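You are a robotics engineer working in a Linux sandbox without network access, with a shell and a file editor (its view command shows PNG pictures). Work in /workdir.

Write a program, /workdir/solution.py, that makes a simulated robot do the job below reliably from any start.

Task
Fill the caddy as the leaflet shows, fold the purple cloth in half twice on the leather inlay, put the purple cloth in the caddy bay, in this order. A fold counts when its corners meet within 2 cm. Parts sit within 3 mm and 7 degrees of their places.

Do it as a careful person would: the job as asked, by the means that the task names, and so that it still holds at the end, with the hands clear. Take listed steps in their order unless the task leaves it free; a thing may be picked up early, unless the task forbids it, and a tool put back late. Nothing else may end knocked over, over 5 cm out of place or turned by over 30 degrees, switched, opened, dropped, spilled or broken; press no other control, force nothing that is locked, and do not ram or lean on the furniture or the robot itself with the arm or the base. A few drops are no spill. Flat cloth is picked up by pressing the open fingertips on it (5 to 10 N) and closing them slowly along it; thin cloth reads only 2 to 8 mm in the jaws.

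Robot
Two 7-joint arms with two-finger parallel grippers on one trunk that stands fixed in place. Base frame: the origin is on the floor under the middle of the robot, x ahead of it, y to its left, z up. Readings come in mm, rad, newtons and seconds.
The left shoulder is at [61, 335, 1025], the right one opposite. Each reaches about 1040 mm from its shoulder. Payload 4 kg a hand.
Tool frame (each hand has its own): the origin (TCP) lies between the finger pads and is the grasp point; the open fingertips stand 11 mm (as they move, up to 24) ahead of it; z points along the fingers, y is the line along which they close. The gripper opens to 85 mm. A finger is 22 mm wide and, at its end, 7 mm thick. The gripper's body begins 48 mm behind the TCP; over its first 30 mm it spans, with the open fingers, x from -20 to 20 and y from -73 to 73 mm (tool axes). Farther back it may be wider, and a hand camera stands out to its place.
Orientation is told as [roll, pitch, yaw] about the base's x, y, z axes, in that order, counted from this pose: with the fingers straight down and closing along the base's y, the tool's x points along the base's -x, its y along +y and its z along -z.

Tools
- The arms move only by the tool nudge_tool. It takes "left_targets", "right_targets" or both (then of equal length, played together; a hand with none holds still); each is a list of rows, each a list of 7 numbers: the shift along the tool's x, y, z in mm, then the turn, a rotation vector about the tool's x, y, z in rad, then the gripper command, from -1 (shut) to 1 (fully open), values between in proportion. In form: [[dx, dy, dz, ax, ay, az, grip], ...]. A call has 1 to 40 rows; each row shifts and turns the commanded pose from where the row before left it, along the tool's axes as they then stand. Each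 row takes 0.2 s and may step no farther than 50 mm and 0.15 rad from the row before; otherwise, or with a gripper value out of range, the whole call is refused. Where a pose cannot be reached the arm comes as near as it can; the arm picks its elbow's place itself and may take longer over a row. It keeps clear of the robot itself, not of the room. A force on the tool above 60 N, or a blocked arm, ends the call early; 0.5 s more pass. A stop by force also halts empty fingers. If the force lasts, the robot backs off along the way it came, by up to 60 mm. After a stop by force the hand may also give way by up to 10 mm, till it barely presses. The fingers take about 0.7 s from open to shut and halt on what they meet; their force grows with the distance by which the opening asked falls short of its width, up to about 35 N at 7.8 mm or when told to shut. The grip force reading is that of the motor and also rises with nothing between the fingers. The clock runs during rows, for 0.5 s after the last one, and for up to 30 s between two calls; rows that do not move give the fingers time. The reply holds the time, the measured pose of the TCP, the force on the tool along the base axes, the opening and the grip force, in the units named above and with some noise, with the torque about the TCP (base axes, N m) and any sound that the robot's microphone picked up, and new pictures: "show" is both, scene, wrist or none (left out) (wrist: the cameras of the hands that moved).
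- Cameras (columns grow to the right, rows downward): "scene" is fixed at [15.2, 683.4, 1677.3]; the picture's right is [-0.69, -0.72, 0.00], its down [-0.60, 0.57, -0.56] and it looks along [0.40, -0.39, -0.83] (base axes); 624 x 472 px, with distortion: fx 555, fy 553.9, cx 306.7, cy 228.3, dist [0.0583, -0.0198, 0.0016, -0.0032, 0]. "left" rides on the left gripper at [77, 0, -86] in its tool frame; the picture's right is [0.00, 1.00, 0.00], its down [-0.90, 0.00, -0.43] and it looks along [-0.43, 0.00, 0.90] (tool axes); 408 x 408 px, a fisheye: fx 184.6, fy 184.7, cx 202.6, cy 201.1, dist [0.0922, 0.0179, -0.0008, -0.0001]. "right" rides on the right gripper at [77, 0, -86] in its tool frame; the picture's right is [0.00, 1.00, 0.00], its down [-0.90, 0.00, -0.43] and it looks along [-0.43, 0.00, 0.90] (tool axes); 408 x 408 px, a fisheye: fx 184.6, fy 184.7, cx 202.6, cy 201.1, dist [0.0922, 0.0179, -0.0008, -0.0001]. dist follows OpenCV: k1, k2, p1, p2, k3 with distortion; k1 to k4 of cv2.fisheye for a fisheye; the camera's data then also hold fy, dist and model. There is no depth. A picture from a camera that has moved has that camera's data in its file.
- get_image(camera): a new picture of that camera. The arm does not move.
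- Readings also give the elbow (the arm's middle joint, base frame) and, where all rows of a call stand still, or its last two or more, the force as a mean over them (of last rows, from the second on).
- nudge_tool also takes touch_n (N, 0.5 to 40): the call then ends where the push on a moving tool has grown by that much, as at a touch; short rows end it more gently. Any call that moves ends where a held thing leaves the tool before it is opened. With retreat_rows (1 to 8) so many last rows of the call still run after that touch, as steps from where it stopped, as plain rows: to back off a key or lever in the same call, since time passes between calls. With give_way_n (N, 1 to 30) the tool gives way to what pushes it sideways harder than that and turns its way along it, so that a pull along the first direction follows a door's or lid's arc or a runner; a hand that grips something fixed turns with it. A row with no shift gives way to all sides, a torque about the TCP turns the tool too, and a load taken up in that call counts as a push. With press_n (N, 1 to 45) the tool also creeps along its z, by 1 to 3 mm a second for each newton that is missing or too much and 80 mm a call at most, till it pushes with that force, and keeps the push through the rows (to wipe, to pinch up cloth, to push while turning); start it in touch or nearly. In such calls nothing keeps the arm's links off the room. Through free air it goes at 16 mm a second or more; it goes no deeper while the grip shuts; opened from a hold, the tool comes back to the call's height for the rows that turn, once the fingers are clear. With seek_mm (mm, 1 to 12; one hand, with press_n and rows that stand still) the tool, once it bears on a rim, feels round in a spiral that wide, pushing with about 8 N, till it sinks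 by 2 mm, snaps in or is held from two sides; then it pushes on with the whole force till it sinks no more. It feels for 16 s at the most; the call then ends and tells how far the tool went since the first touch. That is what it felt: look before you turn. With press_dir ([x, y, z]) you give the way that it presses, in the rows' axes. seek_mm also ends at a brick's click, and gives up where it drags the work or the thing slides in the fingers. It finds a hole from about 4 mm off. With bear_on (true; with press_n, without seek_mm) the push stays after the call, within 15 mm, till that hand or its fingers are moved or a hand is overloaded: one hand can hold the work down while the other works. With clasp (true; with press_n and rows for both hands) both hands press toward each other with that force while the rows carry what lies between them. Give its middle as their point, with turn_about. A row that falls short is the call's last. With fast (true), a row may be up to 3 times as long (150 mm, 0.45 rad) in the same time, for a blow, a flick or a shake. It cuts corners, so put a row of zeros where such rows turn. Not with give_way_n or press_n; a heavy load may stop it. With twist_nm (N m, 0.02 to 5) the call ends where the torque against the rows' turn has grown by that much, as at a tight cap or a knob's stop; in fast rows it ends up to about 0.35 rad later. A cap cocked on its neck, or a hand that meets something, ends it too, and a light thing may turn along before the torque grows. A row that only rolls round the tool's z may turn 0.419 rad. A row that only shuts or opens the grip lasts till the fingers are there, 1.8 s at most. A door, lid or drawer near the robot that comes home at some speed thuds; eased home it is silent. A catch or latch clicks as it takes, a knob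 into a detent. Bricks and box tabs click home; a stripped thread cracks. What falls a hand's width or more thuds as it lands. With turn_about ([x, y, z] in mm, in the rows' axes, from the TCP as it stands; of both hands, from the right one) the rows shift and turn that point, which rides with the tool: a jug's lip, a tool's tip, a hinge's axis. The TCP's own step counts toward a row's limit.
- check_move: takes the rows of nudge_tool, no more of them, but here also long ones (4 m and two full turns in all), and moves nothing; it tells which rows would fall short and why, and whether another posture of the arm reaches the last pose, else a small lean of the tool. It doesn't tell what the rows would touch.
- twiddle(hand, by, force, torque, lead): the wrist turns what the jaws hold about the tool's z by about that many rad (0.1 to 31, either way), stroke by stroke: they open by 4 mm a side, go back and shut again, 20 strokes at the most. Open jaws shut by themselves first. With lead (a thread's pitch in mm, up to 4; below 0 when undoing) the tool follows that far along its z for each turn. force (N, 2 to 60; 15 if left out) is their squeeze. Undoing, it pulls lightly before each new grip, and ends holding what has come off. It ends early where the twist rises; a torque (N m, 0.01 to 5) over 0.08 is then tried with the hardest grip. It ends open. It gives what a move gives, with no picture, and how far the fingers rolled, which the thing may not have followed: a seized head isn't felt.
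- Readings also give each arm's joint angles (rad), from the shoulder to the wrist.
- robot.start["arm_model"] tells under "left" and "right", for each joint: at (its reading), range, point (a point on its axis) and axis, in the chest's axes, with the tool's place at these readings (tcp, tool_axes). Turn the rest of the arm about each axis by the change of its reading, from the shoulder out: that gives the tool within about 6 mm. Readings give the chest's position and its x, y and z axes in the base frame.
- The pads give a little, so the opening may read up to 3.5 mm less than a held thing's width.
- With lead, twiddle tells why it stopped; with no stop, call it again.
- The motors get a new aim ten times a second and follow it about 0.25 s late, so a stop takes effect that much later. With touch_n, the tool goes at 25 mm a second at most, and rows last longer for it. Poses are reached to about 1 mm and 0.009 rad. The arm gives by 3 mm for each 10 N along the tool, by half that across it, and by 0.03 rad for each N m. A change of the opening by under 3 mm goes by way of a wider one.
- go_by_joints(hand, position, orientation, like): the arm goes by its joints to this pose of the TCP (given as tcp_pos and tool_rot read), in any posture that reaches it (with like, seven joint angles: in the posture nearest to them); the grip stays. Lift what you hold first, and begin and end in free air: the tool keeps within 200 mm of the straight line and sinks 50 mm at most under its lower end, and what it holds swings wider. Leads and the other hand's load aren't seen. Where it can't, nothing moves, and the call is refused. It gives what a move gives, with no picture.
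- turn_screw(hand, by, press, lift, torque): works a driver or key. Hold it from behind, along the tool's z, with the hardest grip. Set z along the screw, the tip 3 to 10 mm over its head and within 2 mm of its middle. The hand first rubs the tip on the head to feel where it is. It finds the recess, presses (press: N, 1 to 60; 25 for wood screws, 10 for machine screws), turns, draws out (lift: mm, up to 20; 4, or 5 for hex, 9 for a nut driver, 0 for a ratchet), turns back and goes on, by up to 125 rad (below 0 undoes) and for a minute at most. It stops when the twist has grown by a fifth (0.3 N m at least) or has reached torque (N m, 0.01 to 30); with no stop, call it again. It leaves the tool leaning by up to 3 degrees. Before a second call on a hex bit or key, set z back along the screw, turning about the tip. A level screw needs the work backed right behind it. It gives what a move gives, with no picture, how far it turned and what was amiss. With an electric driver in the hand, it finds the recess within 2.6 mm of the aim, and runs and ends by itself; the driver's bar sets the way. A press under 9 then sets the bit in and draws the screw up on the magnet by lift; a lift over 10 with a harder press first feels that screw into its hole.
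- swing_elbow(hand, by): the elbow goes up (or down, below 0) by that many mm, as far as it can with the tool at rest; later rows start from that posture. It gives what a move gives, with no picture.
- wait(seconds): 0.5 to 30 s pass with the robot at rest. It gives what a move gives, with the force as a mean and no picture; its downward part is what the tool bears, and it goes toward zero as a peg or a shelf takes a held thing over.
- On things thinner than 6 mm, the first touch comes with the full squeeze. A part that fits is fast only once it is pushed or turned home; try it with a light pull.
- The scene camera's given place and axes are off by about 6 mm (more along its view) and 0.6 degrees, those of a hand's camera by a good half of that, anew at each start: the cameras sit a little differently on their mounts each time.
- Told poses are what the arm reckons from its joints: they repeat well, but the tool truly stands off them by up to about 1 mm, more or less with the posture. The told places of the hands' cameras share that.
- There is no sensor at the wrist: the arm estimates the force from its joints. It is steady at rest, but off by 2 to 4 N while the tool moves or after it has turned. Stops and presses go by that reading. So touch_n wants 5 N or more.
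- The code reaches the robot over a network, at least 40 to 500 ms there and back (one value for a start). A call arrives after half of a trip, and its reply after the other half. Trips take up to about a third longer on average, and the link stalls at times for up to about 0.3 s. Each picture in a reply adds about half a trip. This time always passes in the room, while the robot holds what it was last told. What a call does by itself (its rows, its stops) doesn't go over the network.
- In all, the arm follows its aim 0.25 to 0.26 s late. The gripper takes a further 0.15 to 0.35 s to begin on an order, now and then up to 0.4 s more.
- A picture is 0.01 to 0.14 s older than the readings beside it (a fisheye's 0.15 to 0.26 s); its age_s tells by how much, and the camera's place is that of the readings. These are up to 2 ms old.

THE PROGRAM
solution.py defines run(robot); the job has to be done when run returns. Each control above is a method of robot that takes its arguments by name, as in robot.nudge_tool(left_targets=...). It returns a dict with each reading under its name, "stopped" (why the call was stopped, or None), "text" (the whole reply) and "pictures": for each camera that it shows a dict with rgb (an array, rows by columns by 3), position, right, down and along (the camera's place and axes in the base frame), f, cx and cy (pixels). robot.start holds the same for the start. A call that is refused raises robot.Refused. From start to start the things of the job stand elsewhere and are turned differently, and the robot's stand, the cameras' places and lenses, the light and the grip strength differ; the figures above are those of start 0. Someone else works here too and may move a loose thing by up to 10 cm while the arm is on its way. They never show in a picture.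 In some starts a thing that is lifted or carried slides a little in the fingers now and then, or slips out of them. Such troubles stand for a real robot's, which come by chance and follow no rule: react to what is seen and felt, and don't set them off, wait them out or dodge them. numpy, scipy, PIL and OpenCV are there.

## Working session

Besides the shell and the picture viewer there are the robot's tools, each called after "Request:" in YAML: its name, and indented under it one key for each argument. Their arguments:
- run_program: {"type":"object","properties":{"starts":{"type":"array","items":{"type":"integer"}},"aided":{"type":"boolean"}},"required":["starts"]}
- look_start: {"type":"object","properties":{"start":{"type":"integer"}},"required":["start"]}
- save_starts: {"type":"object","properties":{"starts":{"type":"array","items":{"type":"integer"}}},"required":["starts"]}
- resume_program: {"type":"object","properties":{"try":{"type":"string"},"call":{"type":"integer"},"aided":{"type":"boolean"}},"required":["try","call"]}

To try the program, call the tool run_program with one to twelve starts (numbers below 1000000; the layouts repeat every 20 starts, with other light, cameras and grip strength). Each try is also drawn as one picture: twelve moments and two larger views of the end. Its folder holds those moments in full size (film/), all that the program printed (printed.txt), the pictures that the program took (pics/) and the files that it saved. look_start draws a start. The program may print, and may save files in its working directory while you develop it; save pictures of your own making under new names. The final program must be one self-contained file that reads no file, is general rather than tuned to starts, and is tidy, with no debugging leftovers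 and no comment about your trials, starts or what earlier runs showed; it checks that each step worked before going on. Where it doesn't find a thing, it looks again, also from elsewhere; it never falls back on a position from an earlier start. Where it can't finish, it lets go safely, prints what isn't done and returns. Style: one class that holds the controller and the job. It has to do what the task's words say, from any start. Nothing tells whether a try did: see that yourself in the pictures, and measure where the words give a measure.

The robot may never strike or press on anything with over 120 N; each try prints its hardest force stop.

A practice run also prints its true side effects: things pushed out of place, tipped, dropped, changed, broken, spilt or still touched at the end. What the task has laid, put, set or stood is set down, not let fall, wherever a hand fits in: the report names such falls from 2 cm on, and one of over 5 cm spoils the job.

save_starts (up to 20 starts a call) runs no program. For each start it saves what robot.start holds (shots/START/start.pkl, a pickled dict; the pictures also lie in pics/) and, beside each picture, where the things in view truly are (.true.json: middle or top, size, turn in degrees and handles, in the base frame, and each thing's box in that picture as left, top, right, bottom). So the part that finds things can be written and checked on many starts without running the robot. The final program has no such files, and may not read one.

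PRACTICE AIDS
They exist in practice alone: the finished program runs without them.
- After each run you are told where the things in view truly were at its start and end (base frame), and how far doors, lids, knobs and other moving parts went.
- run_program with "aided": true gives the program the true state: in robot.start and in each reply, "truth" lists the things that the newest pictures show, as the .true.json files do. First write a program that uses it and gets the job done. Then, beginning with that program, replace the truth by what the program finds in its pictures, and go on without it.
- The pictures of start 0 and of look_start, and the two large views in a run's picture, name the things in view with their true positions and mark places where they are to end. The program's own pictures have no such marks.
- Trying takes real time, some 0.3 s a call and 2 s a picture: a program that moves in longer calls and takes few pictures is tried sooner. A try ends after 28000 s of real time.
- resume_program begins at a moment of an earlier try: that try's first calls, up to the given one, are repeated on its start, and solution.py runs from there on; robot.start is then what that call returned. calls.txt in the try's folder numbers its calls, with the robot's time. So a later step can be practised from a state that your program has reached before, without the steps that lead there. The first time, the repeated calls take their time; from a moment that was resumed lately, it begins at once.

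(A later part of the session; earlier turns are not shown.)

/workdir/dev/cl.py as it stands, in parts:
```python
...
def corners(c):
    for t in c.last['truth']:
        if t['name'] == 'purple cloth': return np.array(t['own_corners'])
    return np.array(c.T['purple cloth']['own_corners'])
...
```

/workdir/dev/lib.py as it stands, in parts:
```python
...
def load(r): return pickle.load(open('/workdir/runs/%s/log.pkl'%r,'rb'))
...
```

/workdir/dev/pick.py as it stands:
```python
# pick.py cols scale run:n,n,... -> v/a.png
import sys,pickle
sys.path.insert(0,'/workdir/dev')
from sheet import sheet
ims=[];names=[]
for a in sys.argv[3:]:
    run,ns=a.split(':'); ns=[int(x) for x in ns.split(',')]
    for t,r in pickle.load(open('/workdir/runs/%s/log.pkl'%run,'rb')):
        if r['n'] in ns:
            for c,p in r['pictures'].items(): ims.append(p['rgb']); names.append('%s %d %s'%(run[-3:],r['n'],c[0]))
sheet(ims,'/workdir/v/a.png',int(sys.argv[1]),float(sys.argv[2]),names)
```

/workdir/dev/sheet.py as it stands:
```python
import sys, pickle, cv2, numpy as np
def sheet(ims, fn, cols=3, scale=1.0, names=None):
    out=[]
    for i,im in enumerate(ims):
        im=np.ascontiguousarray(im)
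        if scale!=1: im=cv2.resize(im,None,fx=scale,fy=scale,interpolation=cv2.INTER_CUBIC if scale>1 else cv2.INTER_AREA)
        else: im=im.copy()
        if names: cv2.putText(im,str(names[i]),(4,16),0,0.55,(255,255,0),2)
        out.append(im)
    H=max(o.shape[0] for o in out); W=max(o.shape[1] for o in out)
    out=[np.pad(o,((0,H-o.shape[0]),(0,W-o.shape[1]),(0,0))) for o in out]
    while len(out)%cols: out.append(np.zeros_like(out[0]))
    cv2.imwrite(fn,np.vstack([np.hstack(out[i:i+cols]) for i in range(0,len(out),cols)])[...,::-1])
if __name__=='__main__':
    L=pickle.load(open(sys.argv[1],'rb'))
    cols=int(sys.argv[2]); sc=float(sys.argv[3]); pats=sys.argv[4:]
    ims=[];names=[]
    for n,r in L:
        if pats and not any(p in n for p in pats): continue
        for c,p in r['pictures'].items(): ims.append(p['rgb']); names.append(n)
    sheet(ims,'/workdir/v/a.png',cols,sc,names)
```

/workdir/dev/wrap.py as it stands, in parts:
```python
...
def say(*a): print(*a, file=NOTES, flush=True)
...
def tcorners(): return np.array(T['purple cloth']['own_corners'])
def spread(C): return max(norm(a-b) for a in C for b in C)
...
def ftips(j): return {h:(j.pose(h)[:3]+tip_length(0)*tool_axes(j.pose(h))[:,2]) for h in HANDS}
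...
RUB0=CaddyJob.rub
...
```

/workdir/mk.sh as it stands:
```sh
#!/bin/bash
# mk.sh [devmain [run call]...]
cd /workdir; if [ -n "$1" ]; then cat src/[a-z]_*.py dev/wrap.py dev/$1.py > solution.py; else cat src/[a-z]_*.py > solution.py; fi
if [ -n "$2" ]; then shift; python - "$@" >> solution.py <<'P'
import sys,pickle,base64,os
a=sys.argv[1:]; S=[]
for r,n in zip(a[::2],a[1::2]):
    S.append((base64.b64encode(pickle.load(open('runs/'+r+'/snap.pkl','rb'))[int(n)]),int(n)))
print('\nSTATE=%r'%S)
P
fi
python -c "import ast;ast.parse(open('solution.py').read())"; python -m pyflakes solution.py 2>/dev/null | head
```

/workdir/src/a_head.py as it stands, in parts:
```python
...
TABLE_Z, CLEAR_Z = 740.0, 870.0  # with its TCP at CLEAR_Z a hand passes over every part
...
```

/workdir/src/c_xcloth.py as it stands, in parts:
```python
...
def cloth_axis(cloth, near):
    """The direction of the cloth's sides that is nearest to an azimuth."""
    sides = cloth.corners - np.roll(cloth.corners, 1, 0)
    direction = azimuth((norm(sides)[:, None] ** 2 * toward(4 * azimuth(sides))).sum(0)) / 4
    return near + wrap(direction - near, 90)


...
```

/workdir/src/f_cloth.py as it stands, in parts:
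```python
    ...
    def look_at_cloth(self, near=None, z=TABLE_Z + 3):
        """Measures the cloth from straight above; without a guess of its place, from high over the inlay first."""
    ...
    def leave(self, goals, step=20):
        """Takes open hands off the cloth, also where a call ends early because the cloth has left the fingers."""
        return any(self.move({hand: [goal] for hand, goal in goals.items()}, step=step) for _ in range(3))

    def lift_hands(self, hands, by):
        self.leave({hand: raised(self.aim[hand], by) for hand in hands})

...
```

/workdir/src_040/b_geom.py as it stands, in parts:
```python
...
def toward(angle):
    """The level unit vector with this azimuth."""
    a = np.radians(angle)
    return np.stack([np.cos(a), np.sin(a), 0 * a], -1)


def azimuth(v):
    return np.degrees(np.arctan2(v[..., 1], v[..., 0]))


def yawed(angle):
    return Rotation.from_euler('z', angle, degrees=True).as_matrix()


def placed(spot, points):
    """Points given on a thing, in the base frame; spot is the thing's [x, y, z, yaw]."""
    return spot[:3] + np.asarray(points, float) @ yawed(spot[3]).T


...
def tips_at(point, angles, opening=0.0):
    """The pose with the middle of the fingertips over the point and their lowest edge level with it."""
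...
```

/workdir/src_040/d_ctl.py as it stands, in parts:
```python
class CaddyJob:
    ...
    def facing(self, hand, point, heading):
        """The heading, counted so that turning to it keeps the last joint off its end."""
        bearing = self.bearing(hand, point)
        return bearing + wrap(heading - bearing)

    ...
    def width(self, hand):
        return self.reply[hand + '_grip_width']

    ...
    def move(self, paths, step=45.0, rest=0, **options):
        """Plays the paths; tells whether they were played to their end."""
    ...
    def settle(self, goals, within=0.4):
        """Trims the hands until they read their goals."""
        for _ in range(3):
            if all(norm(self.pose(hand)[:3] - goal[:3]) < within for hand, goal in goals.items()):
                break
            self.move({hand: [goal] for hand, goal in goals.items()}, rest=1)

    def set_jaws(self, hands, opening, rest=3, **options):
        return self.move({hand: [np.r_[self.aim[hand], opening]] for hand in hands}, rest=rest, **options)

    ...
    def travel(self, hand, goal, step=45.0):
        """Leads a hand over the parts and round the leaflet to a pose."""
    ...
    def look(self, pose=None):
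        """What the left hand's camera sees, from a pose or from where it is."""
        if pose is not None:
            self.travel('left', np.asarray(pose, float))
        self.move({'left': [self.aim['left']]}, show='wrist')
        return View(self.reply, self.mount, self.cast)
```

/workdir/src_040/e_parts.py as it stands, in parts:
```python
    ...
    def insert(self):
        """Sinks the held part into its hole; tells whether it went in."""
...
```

```bash
cd /workdir && for n in 4 5 6 7 8 9; do echo "#### e$n"; head -c 1300 dev/e$n.py; done | cut -c1-200 | head -130
```

```text
#### e4
def run(robot):
    c = Ctl(robot); h = 'left'
    c.play({'left': [([500, 300, 900], tool(-179))], 'right': [([420, -200, 1000], tool(0))]})
    rng = np.random.default_rng(0)
    for i in range(8):
        q = np.array([500, 300, 880.]) + rng.normal(size=3) * (20 if i < 4 else 0.5)
        c.move(h, [(q, None)], still=i % 2 * 2); say('err', c.pose(h)[0] - q, 1000 * Rot.from_matrix(c.pose(h)[1] @ tool(-179).T).as_rotvec())
    c.move('right', [([330, -60, 900], tool(-30)), ([330, 0, 850], tool(-30 - 90, 0))][:1])
    c.move('right', [([400, -150, 900], tool(60, -30))], show='both'); c.st('obs', ('right',))
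    C = np.array([[379, 362], [370, 113], [622, 102], [630, 351]], float)
    a, b = (C[1] + C[2]) / 2, (C[0] + C[3]) / 2; u = (b - a) / np.linalg.norm(b - a)
    yaw = np.degrees(np.arctan2(u[1], u[0])) - 90 - 180
    R = tool(yaw); p = a + u * 22
    c.move(h, [([*p, 790], R, G(36)), ([*p, 770], R)], show='wrist'); c.st('over')
    c.move(h, [([*p, 750], R)], touch_n=6); c.st('touch')
    c.move(h, [(None, None, G(36))] * 5 + [(None, None, G(w)) for w in np.linspace(33, 0, 12)] + [(None, None, -1)] * 3, press_n=7, show='wrist'); c.st('pinch')
    z0 = 764
    def snap(tag): c.st(tag); c.img('right', tag)
    c.move(h, [([*p, z0 + 25], R)], show='both'); snap('lift')
    L = #### e5
def run(robot):
    c = Ctl(robot)
    C = np.array([[379, 362], [370, 113], [622, 102], [630, 351]], float)
    src = {'left': C[3], 'right': C[2]}; dst = {'left': C[0], 'right': C[1]}
    u = unit(C[0] + C[1] - C[2] - C[3]); e = unit(C[3] - C[2]); out = {'left': e, 'right': -e}
    W = 24; IN_U = 17; IN_E = 11
    R = {'left': frame(e, 0), 'right': frame(-e, -15)}
    P = {h: src[h] + u * IN_U - out[h] * IN_E for h in H2}
    c.play({'left': [([600, 400, 900], R['left'])], 'right': [([500, -100, 950], R['right'])]})
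    c.play({h: [(at(v3(P[h], 800), R[h], W), R[h], G(W)), (at(v3(P[h], 744), R[h], W), R[h])] for h in H2}, show='wrist'); c.st('over', H2)
    pinch(c, H2, W); c.st('pinch', H2)
    L = 125 - 10
    def arc(h, t):
        m = (src[h] + dst[h]) / 2 - out[h] * IN_E
        Rt = turn(np.cross([0, 0, 1], v3(u)), 35 * np.clip((t - 60) / 90, 0, 1)) @ R[h]
        a = L if t < 90 else 125 - 8
        return at(v3(m - u * a * np.cos(np.radians(t)), 743 + 0.85 * L * np.sin(np.radians(t))), Rt), Rt
    for part in ([12], [30, 60, 90], [120, 140], [160, 178]):
        c.play({h: [arc(h, t) for t in part] for h in H2}, step=20, show='wrist'); c.st('arc%d' % part[-1], H2)
    c.play({h: [(c.cmd[h][0] + [0, 0, 5], None, G(16))] for h in H2}, still=3, show='wrist'); c.st('open', #### e6
def run(robot):
    c = Ctl(robot)
    C = np.array([[379, 362], [370, 113], [622, 102], [630, 351]], float)
    u = unit(C[0] + C[1] - C[2] - C[3]); e = unit(C[3] - C[2]); out = {'left': e, 'right': -e}; m = C.mean(0)
    W = 44; IN_E = 25
    R = {'left': frame(e, 0), 'right': frame(-e, 0)}
    P = {h: m + out[h] * (125 - IN_E) for h in H2}
    c.play({'left': [([550, 400, 900], R['left'])], 'right': [([500, -100, 950], R['right'])]})
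    c.play({h: [(at(v3(P[h], 800), R[h], W), R[h], G(W)), (at(v3(P[h], 744), R[h], W), R[h])] for h in H2}, show='wrist'); c.st('over', H2)
    pinch(c, H2, W, rows=12); c.st('pinch', H2)
    def go(tag, pts, step=15):
        c.play({h: [(at(v3(P[h] - u * s, 741 + z), R[h]), R[h]) for s, z in pts] for h in H2}, step=step, show='both'); c.st(tag, H2)
    go('l1', [(0, 50)]); go('l2', [(0, 100), (-40, 125)]); go('l3', [(-70, 115), (-70, 112)])
    go('d1', [(-50, 95), (-15, 60)]); go('d2', [(15, 28), (40, 6)])
    c.play({h: [(None, None, G(30))] for h in H2}, still=3, show='wrist'); c.st('open', H2)
    c.play({h: [(c.cmd[h][0] + [0, 0, 50], None)] for h in H2}, step=15, show='wrist'); c.st('back', H2)
    c.play({'left': [([500, 330, 900], None), ([440, 240, 900], tool(-179, 10), 1)], 'right': [([480, 50, 900], None), ([380, -150, 950], tool(90))#### e7
def run(robot):
    c = Ctl(robot)
    C = np.array([[379, 362], [370, 113], [622, 102], [630, 351]], float)
    u = unit(C[0] + C[1] - C[2] - C[3]); e = unit(C[3] - C[2]); out = {'left': e, 'right': -e}; m = C.mean(0)
    W = 44; IN_E = 25
    R = {'left': frame(e, 0), 'right': frame(-e, 0)}
    P = {h: m + out[h] * (125 - IN_E) for h in H2}
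    c.play({'left': [([550, 400, 900], R['left'])], 'right': [([500, -100, 950], R['right'])]})
    c.play({h: [(at(v3(P[h], 800), R[h], W), R[h], G(W)), (at(v3(P[h], 743), R[h], W), R[h])] for h in H2}); c.st('over', H2)
    pinch(c, H2, W, rows=12); c.st('pinch', H2)
    def go(tag, pts, step=15):
        c.play({h: [(at(v3(P[h] - u * s, 741 + z), R[h]), R[h]) for s, z in pts] for h in H2}, step=step, show='both'); c.st(tag, H2)
    go('l2', [(0, 100), (-40, 125), (-110, 122), (-110, 122), (-100, 115)])
    go('d1', [(-50, 92), (-10, 65)]); go('d2', [(25, 32), (50, 12), (60, 5)])
    c.play({h: [(None, None, G(12))] for h in H2}, still=3, show='wrist'); c.st('open', H2)
    go('sweep', [(75, 8), (95, 12)], 5)
    c.play({h: [(c.cmd[h][0] + [0, 0, 50], None)] for h in H2}, step=15, show='wrist'); c.st('back', H2)
    c.play({'left': [([500, 330, 900], None), ([440, 240, 900], tool(-179, 10), 1)], 'right': [([480, 50, 900], None), ([380, -15#### e8
def run(robot):
    c = Ctl(robot)
    C = np.array([[379, 362], [370, 113], [622, 102], [630, 351]], float)
    u = unit(C[0] + C[1] - C[2] - C[3]); e = unit(C[3] - C[2]); out = {'left': e, 'right': -e}; m = C.mean(0)
    W = 44; IN_E = 10
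    R = {'left': frame(e, 0), 'right': frame(-e, 0)}
    P = {h: m + out[h] * (125 - IN_E) for h in H2}
    c.play({'left': [([550, 400, 900], R['left'])], 'right': [([500, -100, 950], R['right'])]})
    c.play({h: [(at(v3(P[h], 800), R[h], W), R[h], G(W)), (at(v3(P[h], 743), R[h], W), R[h])] for h in H2}, still=3); c.st('over', H2)
    pinch(c, H2, W, n=9, rows=12); c.st('pinch', H2)
    def go(tag, pts, step=15):
        c.play({h: [(at(v3(P[h] - u * s + e * (30 if s else 0), 741 + z), R[h]), R[h]) for s, z in pts] for h in H2}, step=step, show='wrist'); c.st(tag, H2)
    go('l2', [(0, 100), (-40, 125), (-110, 122), (-110, 122), (-100, 115)])
    go('d1', [(-50, 92), (-10, 65)]); go('d2', [(25, 32), (50, 12), (60, 5)])
    c.play({h: [(None, None, G(30))] for h in H2}, still=3, show='wrist'); c.st('open', H2)
    go('sweep', [(65, 10), (100, 12)], 8)
    c.play({h: [(c.cmd[h][0] + [0, 0, 50], None)] for h in H2}, step=15, show='wrist'); c.st('back', H2)
    c.play({'left': [([500, 330, 900], None), ([440, 260, 900], tool(-179, 10), 1)], 'rig#### e9
def run(robot):
    c = Ctl(robot); h = 'left'
    def trial(tag, s, inset, W, n, rows=12, along=True, tilt=0):
        C = np.array(c.T['purple cloth']['own_corners'])[:, :2]
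        e = unit(C[0] + C[3] - C[1] - C[2]); u = np.array([e[1], -e[0]]); m = (C[2] + C[3]) / 2 + u * inset + e * s
        R = frame(-u if along else e, tilt)
        c.move(h, [(at(v3(m, 800), R, W), R, G(W)), (at(v3(m, 745), R, W), R)], still=2)
        pinch(c, [h], W, n=n, rows=rows); c.st(tag + 'p')
        p = c.cmd[h][0]
        c.move(h, [(p + [0, 0, 20], None)], step=10, show='wrist'); c.st(tag + 'l')
        c.move(h, [(p + [0, 0, 2], None)], step=10)
        c.move(h, [(None, None, G(x)) for x in np.linspace(5, W, 10)], press_n=5)
        c.move(h, [(p + [0, 0, 40], None)], show='wrist'); c.st(tag + 'o')
    trial('a', 0, 8, 44, 9)
    trial('b', 0, 8, 60, 18, 20)
    trial('c', 0, 0, 44, 9)
    trial('d', 0, 8, 44, 30, 20)
    trial('e', 0, 10, 50, 9, along=False)
    c.dump()
```

```bash
cd /workdir && cat > dev/m13.py <<'E'
def look3(j,tag,m,way):
    j.move({'left':[j.aim['left']]},show='wrist'); C=tcorners()[[3,0,1,2]]
    D=(C-np.r_[m[:2],740])@yawed(way)
    say('     ',tag,j.robot.n,'w',j.width('left'),'along',D[:,0].round().astype(int),'across',D[:,1].round().astype(int),'z',D[:,2].astype(int),'spread %.0f'%spread(C))
def main(j):
    h='left'; way=cloth_axis(j.cloth,-95); m=np.r_[j.cloth.corners.mean(0)[:2],TABLE_Z+3]
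    def to(p,w,roll=0,head=0,**k): return j.move({h:[np.r_[tips_at(p,[way+head,0,roll],w),w]]},**k)
    def shut(): j.set_jaws([h],0,rest=5)
    def hover(p):
        RUB0(j,{h:22},5); to(p+[0,0,5],22,step=5); shut()
    def roll(p):
        to(p+[0,0,1],16,step=5,rest=3); to(p+[0,0,1],16,35,step=8,rest=1); shut(); to(p+[0,0,1],0,step=8)
    def shift(p):
        RUB0(j,{h:26},5); to(p+[0,0,10],26,step=5); q=p+6*toward(way+90); to(q+[0,0,10],30,rest=2); to(q+[0,0,3],30,rest=1); RUB0(j,{h:0},9)
    def twist(p):
        to(p+[0,0,1],16,step=5,rest=3); to(p+[0,0,1],16,0,25,step=8,rest=1); shut(); to(p+[0,0,1],0,step=8)
    M=[hover,roll,shift,twist]; k=0
    j.travel(h,np.r_[tips_at(m+[0,0,60],[way,0,0],80),80]); look3(j,'start',m,way)
    for aside in (0,6,-3,3,-6,0,6):
        p=placed(np.r_[m,way],[10,aside,0])
        to(p+[0,0,45],80,rest=2); to(p+[0,0,5],80,step=15,rest=1); RUB0(j,{h:0},9)
        out=['aside %d w %.1f'%(aside,j.width(h))]
        for _ in range(4):
            if j.width(h)<7: break
            M[k%4](p); out.append('%s %.1f'%(M[k%4].__name__,j.width(h))); k+=1
        say(' '.join(out))
        to(p+[0,0,25],0,step=10,rest=1); look3(j,'lift',m,way)
        to(p+[0,0,4],0,step=10); RUB0(j,{h:80},5); j.lift_hands([h],50); look3(j,'after',m,way)
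E
./mk.sh m13 040_start153 223 040_start159 221
```

```text
(no output)
```

Request:
resume_program:
  try: "040_start153"
  call: 223
  aided: true

```text
start 153: the program ran to its end; ended at 739 s after 76 calls; force stops 0; side effects: none; picture: runs/052_start153/film.png
truly, at the start (base frame, mm): silver dip jar middle [680.0, -125.0, 769.0], turned -64.0 degrees; polish bottle middle [631.0, 55.0, 781.0], turned 125.0 degrees; rinse bottle middle [483.0, -107.0, 781.0], turned -26.0 degrees; rouge stick middle [540.0, 14.0, 770.0], turned -177.0 degrees; swab tube middle [478.0, -269.0, 772.0], turned -116.0 degrees; wax stick middle [524.0, -43.0, 770.0], turned -87.0 degrees; dusting brush middle [588.0, -163.0, 780.0], turned 57.0 degrees; purple cloth middle [572.0, 129.0, 740.0], its own corners [[444.0, 259.0, 741.0], [439.0, 10.0, 741.0], [692.0, 3.0, 741.0], [696.0, 252.0, 742.0]], 100% lying open; leather inlay top [570.0, 130.0, 740.0], turned -90.0 degrees; caddy bay top [508.0, 420.0, 745.0], turned -90.0 degrees; caddy middle [565.0, 420.0, 754.0], turned -90.0 degrees; grey goods tray middle [565.0, -145.0, 745.0], turned -90.0 degrees; silver care set leaflet middle [897.0, 182.0, 873.0], turned -75.0 degrees
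truly, at the end (base frame, mm): silver dip jar middle [689.0, 481.0, 770.0], turned -29.0 degrees; polish bottle middle [692.0, 417.0, 785.0], turned 68.0 degrees; rinse bottle middle [691.0, 358.0, 782.0], turned -37.0 degrees; rouge stick middle [630.0, 486.0, 774.0], turned 127.0 degrees; swab tube middle [631.0, 439.0, 777.0], turned -141.0 degrees; wax stick middle [631.0, 393.0, 775.0], turned -56.0 degrees; dusting brush middle [630.0, 350.0, 781.0], turned 26.0 degrees; purple cloth middle [422.0, 147.0, 750.0], its own corners [[394.0, 210.0, 747.0], [377.0, 205.0, 741.0], [374.0, 213.0, 742.0], [401.0, 213.0, 745.0]], 19% lying open; leather inlay top [570.0, 130.0, 740.0], turned -90.0 degrees; grey goods tray middle [565.0, -145.0, 745.0], turned -90.0 degrees; caddy middle [565.0, 420.0, 754.0], turned -90.0 degrees; silver care set leaflet middle [897.0, 182.0, 873.0], turned -75.0 degrees
```

```bash
cd /workdir; R=$(ls -d runs/* | tail -1); grep -v "held thing left" $R/notes.txt | cut -c1-170
```

```text
      start 225 w 80.3 along [-66 -58 -58 -64] across [-46 -66 -65 -63] z [2 3 1 2] spread 21
aside 0 w 8.8 hover 6.8
      lift 234 w 4.4 along [-59 -56 -53 -57] across [-20 -26 -25 -29] z [16 14  1  1] spread 18
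      after 238 w 80.0 along [-59 -58 -56 -58] across [-59 -65 -69 -75] z [2 2 1 2] spread 16
aside 6 w 10.0 roll 3.6
      lift 247 w 3.6 along [-58 -56 -54 -56] across [-28 -33 -40 -45] z [5 5 1 1] spread 19
      after 251 w 80.3 along [-61 -58 -55 -58] across [-67 -73 -80 -85] z [4 5 1 2] spread 18
aside -3 w 4.0
      lift 257 w 3.6 along [-63 -60 -58 -61] across [-34 -40 -48 -52] z [5 5 1 1] spread 18
      after 261 w 80.3 along [-64 -61 -57 -61] across [-70 -75 -85 -90] z [2 3 1 2] spread 20
aside 3 w 3.6
      lift 267 w 3.6 along [-65 -63 -60 -65] across [-24 -28 -36 -41] z [12 10  1  2] spread 20
      after 271 w 80.9 along [-64 -63 -58 -63] across [-59 -64 -77 -82] z [4 6 1 2] spread 23
aside -6 w 4.0
      lift 276 w 4.0 along [-63 -59 -59 -64] across [-29 -33 -34 -39] z [14 10  1  1] spread 16
      after 280 w 80.3 along [-64 -62 -60 -65] across [-59 -64 -75 -80] z [3 5 1 2] spread 21
aside 0 w 3.6
      lift 286 w 3.6 along [-65 -62 -59 -65] across [-22 -24 -39 -43] z [8 8 1 2] spread 22
      after 290 w 80.9 along [-63 -61 -57 -62] across [-66 -68 -83 -87] z [2 4 1 2] spread 21
aside 6 w 4.0
      lift 295 w 3.2 along [-66 -62 -57 -64] across [-30 -37 -54 -56] z [6 6 1 2] spread 26
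      after 299 w 80.0 along [-66 -63 -57 -65] across [-69 -76 -93 -96] z [5 7 1 2] spread 27
end 299 738.5 elbow 215.0 224
```

```bash
cd /workdir; python3 dev/pick.py 4 1.0 052_start153:225,234,238,251,261,276,280,299
```

```text
(no output)
```

View /workdir/v/a.png

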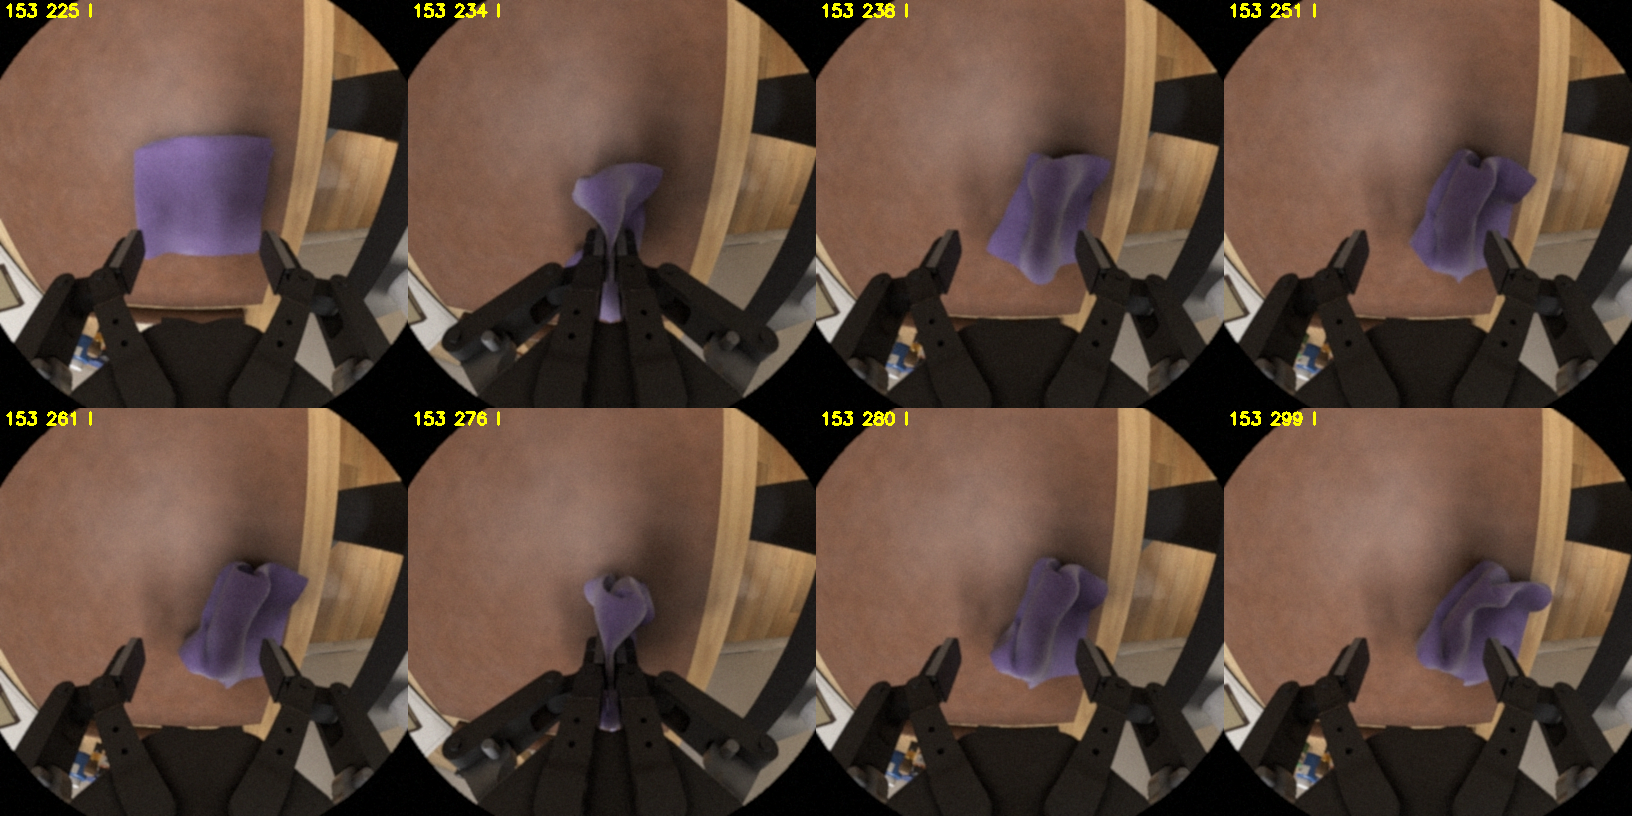

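```bash
cd /workdir && cat > dev/m14.py <<'E'
A,ROLL,SIDE=25,50,0
def show(j,tag,spot):
    j.move({'left':[j.aim['left']]},show='wrist'); C=tcorners()[[0,3,1,2]]
    D=(C-np.r_[spot[:2],740])@yawed(spot[3]); t=(ftips(j)['left']-np.r_[spot[:2],740])@yawed(spot[3])
    say('  ',tag,j.robot.n,'w',j.width('left'),'tip',t.round().astype(int),'(c0 c3 c1 c2) along',D[:,0].round().astype(int),'across',D[:,1].round().astype(int),'z',D[:,2].astype(int),'spread %.0f'%spread(C))
def main(j):
    h='left'; way=cloth_axis(j.cloth,-95); m=np.r_[j.cloth.corners.mean(0)[:2],TABLE_Z,way]
    B=(j.cloth.border-m[:3])@yawed(way); x=B[abs(B[:,1]-SIDE)<12,0]; e0,e1=x[x<0].mean(),x[x>0].mean(); say('ends',e0,e1)
    head=j.facing(h,m,way+90)
    def P(s,z,w=0,roll=0): return np.r_[tips_at(placed(m,[s,SIDE,z]),[head,0,roll],w),w]
    W=A+8; inner=e0+A
    j.travel(h,P(inner-W/2,45,W)); show(j,'over',m)
    j.move({h:[P(inner-W/2,3,W,-2)]},step=15,rest=1); j.settle({h:P(inner-W/2,3,W,-2)[:6]})
    z=j.aim[h][2]; path=[np.r_[P(inner-w/2,3,w,-2)[:2],z,head,0,-2,w] for w in np.r_[[W]*5,np.linspace(W,0,int(W/3.7)+1)]]
    j.move({h:path},rest=3,press_n=9); show(j,'pinch',m)
    mid=(e0+e1)/2; L=mid-inner
    def arc(t): return P(mid-(L if t<90 else L-4)*np.cos(np.radians(t)),2+0.85*L*np.sin(np.radians(t)),0,ROLL*np.clip((t-30)/100,0,1))
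    for part in ([15,30],[60,90],[120,140],[160,178]):
        j.move({h:[arc(t) for t in part]},step=15); show(j,'arc%d'%part[-1],m)
    j.set_jaws([h],30); show(j,'open',m)
    sl=np.sin(np.radians(ROLL))
    j.leave({h:P(mid+L+32*sl,25,0,ROLL)[:6]},step=10); show(j,'out',m)
    j.leave({h:P(mid+L+52*sl,70,0,ROLL/2)[:6]},step=12)
    j.look_at_cloth(placed(m,[60,0,0])); show(j,'end',m)
E
./mk.sh m14 040_start153 184
```

```text
(no output)
```

Request:
resume_program:
  try: "040_start153"
  call: 184
  aided: true

```text
start 153: the program ran to its end; ended at 407 s after 24 calls; force stops 0; side effects: none; picture: runs/053_start153/film.png
truly, at the start (base frame, mm): silver dip jar middle [680.0, -125.0, 769.0], turned -64.0 degrees; polish bottle middle [631.0, 55.0, 781.0], turned 125.0 degrees; rinse bottle middle [483.0, -107.0, 781.0], turned -26.0 degrees; rouge stick middle [540.0, 14.0, 770.0], turned -177.0 degrees; swab tube middle [478.0, -269.0, 772.0], turned -116.0 degrees; wax stick middle [524.0, -43.0, 770.0], turned -87.0 degrees; dusting brush middle [588.0, -163.0, 780.0], turned 57.0 degrees; purple cloth middle [572.0, 129.0, 740.0], its own corners [[444.0, 259.0, 741.0], [439.0, 10.0, 741.0], [692.0, 3.0, 741.0], [696.0, 252.0, 742.0]], 100% lying open; leather inlay top [570.0, 130.0, 740.0], turned -90.0 degrees; caddy bay top [508.0, 420.0, 745.0], turned -90.0 degrees; caddy middle [565.0, 420.0, 754.0], turned -90.0 degrees; grey goods tray middle [565.0, -145.0, 745.0], turned -90.0 degrees; silver care set leaflet middle [897.0, 182.0, 873.0], turned -75.0 degrees
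truly, at the end (base frame, mm): silver dip jar middle [689.0, 481.0, 770.0], turned -29.0 degrees; polish bottle middle [692.0, 417.0, 785.0], turned 68.0 degrees; rinse bottle middle [691.0, 358.0, 782.0], turned -37.0 degrees; rouge stick middle [630.0, 486.0, 774.0], turned 127.0 degrees; swab tube middle [631.0, 439.0, 777.0], turned -141.0 degrees; wax stick middle [631.0, 393.0, 775.0], turned -56.0 degrees; dusting brush middle [630.0, 350.0, 781.0], turned 26.0 degrees; purple cloth middle [522.0, 103.0, 747.0], its own corners [[479.0, 18.0, 741.0], [454.0, 49.0, 741.0], [459.0, 43.0, 741.0], [458.0, 129.0, 748.0]], 32% lying open; leather inlay top [570.0, 130.0, 740.0], turned -90.0 degrees; caddy bay top [508.0, 420.0, 745.0], turned -90.0 degrees; grey goods tray middle [565.0, -145.0, 745.0], turned -90.0 degrees; caddy middle [565.0, 420.0, 754.0], turned -90.0 degrees
```

```bash
cd /workdir; R=$(ls -d runs/* | tail -1); cat $R/notes.txt | cut -c1-170; cat > dev/all.py <<'E'
# all.py cols scale [run] : all logged pictures of the last run, cropped round the fingers -> v/a.png
import sys,pickle,glob
sys.path.insert(0,'/workdir/dev')
from sheet import sheet
R=sorted(glob.glob('/workdir/runs/*'))[-int(sys.argv[3]) if len(sys.argv)>3 else -1]
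ims=[];names=[]
for t,r in pickle.load(open(R+'/log.pkl','rb')):
    for c,p in r['pictures'].items(): ims.append(p['rgb'][80:330,70:340].copy()); names.append('%d %s'%(r['n'],c[0]))
sheet(ims,'/workdir/v/a.png',int(sys.argv[1]),float(sys.argv[2]),names)
E
python3 dev/all.py 4 1.4
```

```text
ends -124.81471313409504 124.2708396642342
   over 186 w 33.1 tip [-116   -1   45] (c0 c3 c1 c2) along [-128 -126  121  123] across [-64 -55 -62 -59] z [2 1 1 1] spread 251
   pinch 191 w 2.3 tip [-101    3    1] (c0 c3 c1 c2) along [-103 -122  112  118] across [-51 -42 -62 -56] z [20  1  1  1] spread 240
   arc30 193 w 2.0 tip [-85  -3  38] (c0 c3 c1 c2) along [-105 -126  113  118] across [-51 -48 -62 -55] z [53  1  1  1] spread 244
   arc90 195 w 2.0 tip [ 0  0 90] (c0 c3 c1 c2) along [  1 -10 113 118] across [-52 -55 -62 -55] z [109   7   1   1] spread 160
   arc140 197 w 2.0 tip [73 -1 61] (c0 c3 c1 c2) along [ 86  32 113 119] across [-53 -65 -62 -56] z [78  7  1  1] spread 90
   arc178 199 w 2.0 tip [95 -1  9] (c0 c3 c1 c2) along [121  32 112 119] across [-34 -67 -62 -56] z [28  8  1  1] spread 96
   open 201 w 31.2 tip [95  0 11] (c0 c3 c1 c2) along [127  37 117 122] across [-37 -68 -62 -55] z [28  8  1  1] spread 97
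   out 203 w 30.0 tip [124  -1  28] (c0 c3 c1 c2) along [144  37 117 122] across [-31 -68 -61 -55] z [1 8 1 1] spread 113
cloth 207 size [135 182] SPREAD 113 (c3 c0 c1 c2) along [-68  39  12  17] across [-14  22  -7  -1] z [8 1 1 1]
   end 208 w 30.0 tip [ 71 -76 136] (c0 c3 c1 c2) along [144  37 117 122] across [-31 -68 -61 -55] z [1 8 1 1] spread 113
end 208 406.9 elbow 164.0 187
```

View /workdir/v/a.png

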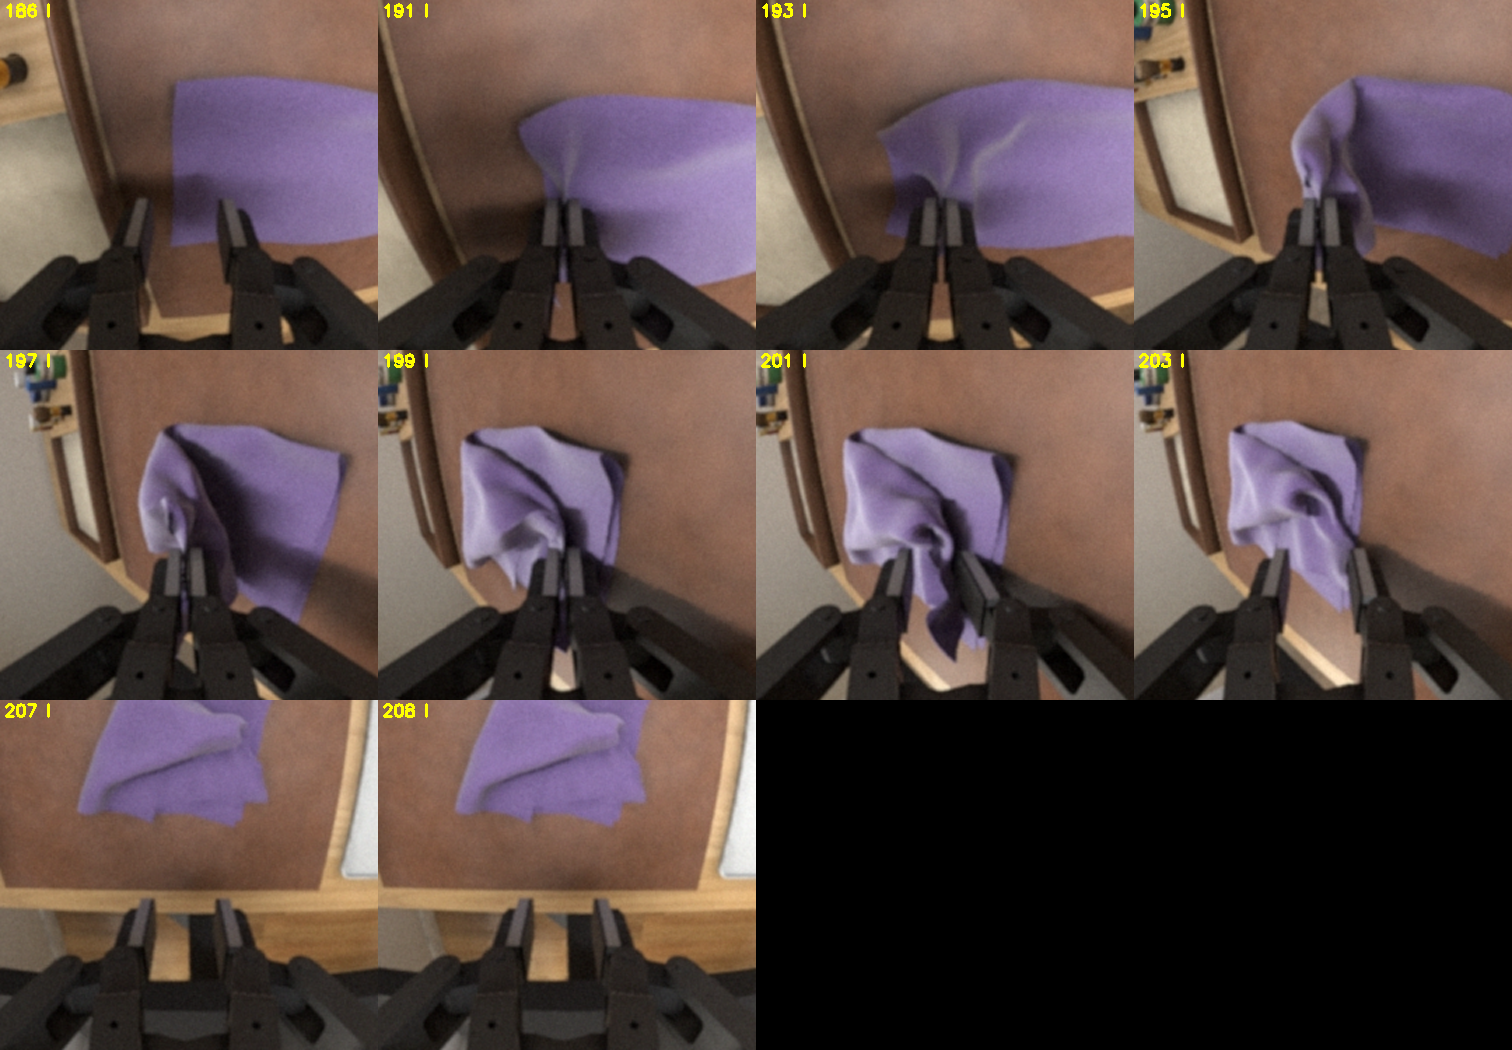

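```bash
cd /workdir && cat > dev/m15.py <<'E'
def main(j):
    h='left'; j.look(); 
    def trial(end,side,A,W,roll,force,plow):
        C=tcorners(); way=azimuth(C[1]+C[2]-C[0]-C[3]); idx=[0,3] if end>0 else [1,2]
        if end<0: way+=180
        m=np.r_[C[idx].mean(0)[:2],TABLE_Z,way]; head=j.facing(h,m,way+90*end)
        def P(s,z,w=0,r=0): return np.r_[tips_at(placed(m,[s,side*end,z]),[head,0,r*end],w),w]
        def show(tag):
            j.move({h:[j.aim[h]]},show='wrist'); D=(tcorners()[idx]-m[:3])@yawed(way); t=(ftips(j)[h]-m[:3])@yawed(way)
            return ' %s %d w %.1f tip %s top %s bot %s'%(tag,j.robot.n,j.width(h),t.round().astype(int),D[0].round().astype(int),D[1].round().astype(int))
        s0=-8+W/2
        j.travel(h,P(s0,45,W)); j.move({h:[P(s0,2,W,roll)]},step=15,rest=1); j.settle({h:P(s0,2,W,roll)[:6]}); z=j.aim[h][2]
        def Q(s,w): return np.r_[P(s,2,w,roll)[:2],z,head,0,roll*end,w]
        if plow:
            j.move({h:[Q(s0,W)]*5+[Q(s0+d,W) for d in np.linspace(0,A+8,10)]},rest=1,press_n=force); a=show('plow')
            j.move({h:[P(A+w/2,2.5,w) for w in np.linspace(W,0,int(W/4))]},rest=3)
        else:
            j.move({h:[Q(W-8-w/2,w) for w in np.r_[[W]*6,np.linspace(W,0,int(W/3.7)+1)]]},rest=3,press_n=force); a=show('pinch')
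        j.move({h:[P(A,30)]},step=10,rest=1); say((end,side,A,W,roll,force,plow),a,'|',show('lift'))
        j.move({h:[P(A-25,15,0,-30),P(A-35,4,0,-45)]},step=10); j.set_jaws([h],30); j.leave({h:P(A-70,30,0,-45)[:6]},step=10); j.leave({h:P(A-70,70,0,0)[:6]}); j.look()
    trial(1,18,25,33,-3,20,0)
    trial(-1,18,25,50,-2.5,9,1)
    trial(1,18,25,50,-2.5,15,1)
    trial(-1,18,25,33,-5,9,0)
    trial(1,18,35,43,-4,15,0)
    trial(-1,18,25,33,0,30,0)
E
./mk.sh m15 040_start153 184
```

```text
(no output)
```

Request:
resume_program:
  try: "040_start153"
  call: 184
  aided: true

```text
start 153: the program ran to its end; ended at 520 s after 86 calls; force stops 0; side effects: none; picture: runs/054_start153/film.png
truly, at the start (base frame, mm): silver dip jar middle [680.0, -125.0, 769.0], turned -64.0 degrees; polish bottle middle [631.0, 55.0, 781.0], turned 125.0 degrees; rinse bottle middle [483.0, -107.0, 781.0], turned -26.0 degrees; rouge stick middle [540.0, 14.0, 770.0], turned -177.0 degrees; swab tube middle [478.0, -269.0, 772.0], turned -116.0 degrees; wax stick middle [524.0, -43.0, 770.0], turned -87.0 degrees; dusting brush middle [588.0, -163.0, 780.0], turned 57.0 degrees; purple cloth middle [572.0, 129.0, 740.0], its own corners [[444.0, 259.0, 741.0], [439.0, 10.0, 741.0], [692.0, 3.0, 741.0], [696.0, 252.0, 742.0]], 100% lying open; leather inlay top [570.0, 130.0, 740.0], turned -90.0 degrees; caddy bay top [508.0, 420.0, 745.0], turned -90.0 degrees; caddy middle [565.0, 420.0, 754.0], turned -90.0 degrees; grey goods tray middle [565.0, -145.0, 745.0], turned -90.0 degrees; silver care set leaflet middle [897.0, 182.0, 873.0], turned -75.0 degrees
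truly, at the end (base frame, mm): silver dip jar middle [727.0, 502.0, 770.0], turned -42.0 degrees; polish bottle middle [715.0, 440.0, 785.0], turned 55.0 degrees; rinse bottle middle [701.0, 383.0, 782.0], turned -51.0 degrees; rouge stick middle [671.0, 521.0, 774.0], turned 114.0 degrees; swab tube middle [661.0, 475.0, 777.0], turned -154.0 degrees; wax stick middle [650.0, 430.0, 775.0], turned -69.0 degrees; dusting brush middle [640.0, 389.0, 781.0], turned 13.0 degrees; purple cloth middle [484.0, 160.0, 743.0], its own corners [[431.0, 287.0, 749.0], [411.0, 58.0, 767.0], [421.0, 69.0, 741.0], [449.0, 284.0, 741.0]], 51% lying open; leather inlay top [570.0, 130.0, 740.0], turned -90.0 degrees; grey goods tray middle [565.0, -145.0, 745.0], turned -90.0 degrees
```

```bash
cd /workdir; R=$(ls -d runs/* | tail -1); cat $R/notes.txt | cut -c1-220; python3 dev/all.py 6 1.0
```

```text
(1, 18, 25, 33, -3, 20, 0)  pinch 192 w 2.9 tip [23 22  1] top [24 -2  7] bot [18  7  0] |  lift 194 w 1.6 tip [28 14 18] top [ 27 -10  21] bot [8 4 1]
   MOVED 197 398.2 silver dip jar [689.0, 481.0, 770.0] [724.0, 501.0, 770.0] -29.0 -40.0 tilt 0 tcp [517.1, 357.9, 782.7]
   MOVED 197 398.2 polish bottle [692.0, 418.0, 785.0] [715.0, 438.0, 785.0] 68.0 57.0 tilt 0 tcp [517.1, 357.9, 782.7]
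   MOVED 197 398.2 rinse bottle [691.0, 359.0, 782.0] [702.0, 380.0, 782.0] -37.0 -49.0 tilt 0 tcp [517.1, 357.9, 782.7]
   MOVED 197 398.2 rouge stick [630.0, 487.0, 774.0] [668.0, 518.0, 774.0] 127.0 115.0 tilt 0 tcp [517.1, 357.9, 782.7]
   MOVED 197 398.2 swab tube [631.0, 440.0, 777.0] [659.0, 471.0, 777.0] -141.0 -152.0 tilt 0 tcp [517.1, 357.9, 782.7]
   MOVED 197 398.2 wax stick [631.0, 393.0, 775.0] [650.0, 426.0, 775.0] -56.0 -68.0 tilt 0 tcp [517.1, 357.9, 782.7]
   MOVED 197 398.2 dusting brush [630.0, 351.0, 781.0] [641.0, 385.0, 781.0] 26.0 15.0 tilt 0 tcp [517.1, 357.9, 782.7]
   MOVED 197 398.2 caddy [565.0, 421.0, 754.0] [591.0, 466.0, 754.0] -90.0 -101.0 tilt 0 tcp [517.1, 357.9, 782.7]
(-1, 18, 25, 50, -2.5, 9, 1)  plow 207 w 51.2 tip [ 47 -20  -2] top [41  8  1] bot [ 22 -11   0] |  lift 210 w 2.9 tip [ 25 -17  25] top [24  7 56] bot [25 -8 24]
(1, 18, 25, 50, -2.5, 15, 1)  plow 220 w 52.4 tip [46 21 -3] top [ 32 -11   5] bot [30  6  1] |  lift 223 w 2.3 tip [22 15 22] top [22 -8 41] bot [21  1 21]
(-1, 18, 25, 33, -5, 9, 0)  pinch 236 w 5.2 tip [ 22 -21   3] top [25  9  3] bot [13 -8  1] |  lift 238 w 1.6 tip [ 28 -16  24] top [31 12 30] bot [4 0 1]
(1, 18, 35, 43, -4, 15, 0)  pinch 251 w 6.4 tip [34 21  1] top [23 -1 14] bot [31 11  0] |  lift 253 w 3.6 tip [36 15 23] top [28 -9 30] bot [35  7 20]
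   MOVED 256 496.9 rouge stick [668.0, 519.0, 774.0] [671.0, 521.0, 774.0] 115.0 114.0 tilt 0 tcp [475.8, 345.7, 787.4]
   MOVED 256 496.9 caddy [591.0, 469.0, 754.0] [592.0, 472.0, 754.0] -102.0 -103.0 tilt 0 tcp [475.8, 345.7, 787.4]
(-1, 18, 25, 33, 0, 30, 0)  pinch 263 w 11.6 tip [ 14 -22   0] top [18 -2 28] bot [ 10 -10   0] |  lift 265 w 2.3 tip [ 36 -14  12] top [35  5 39] bot [35 -3 12]
end 270 520.3 elbow 458.1 256
```

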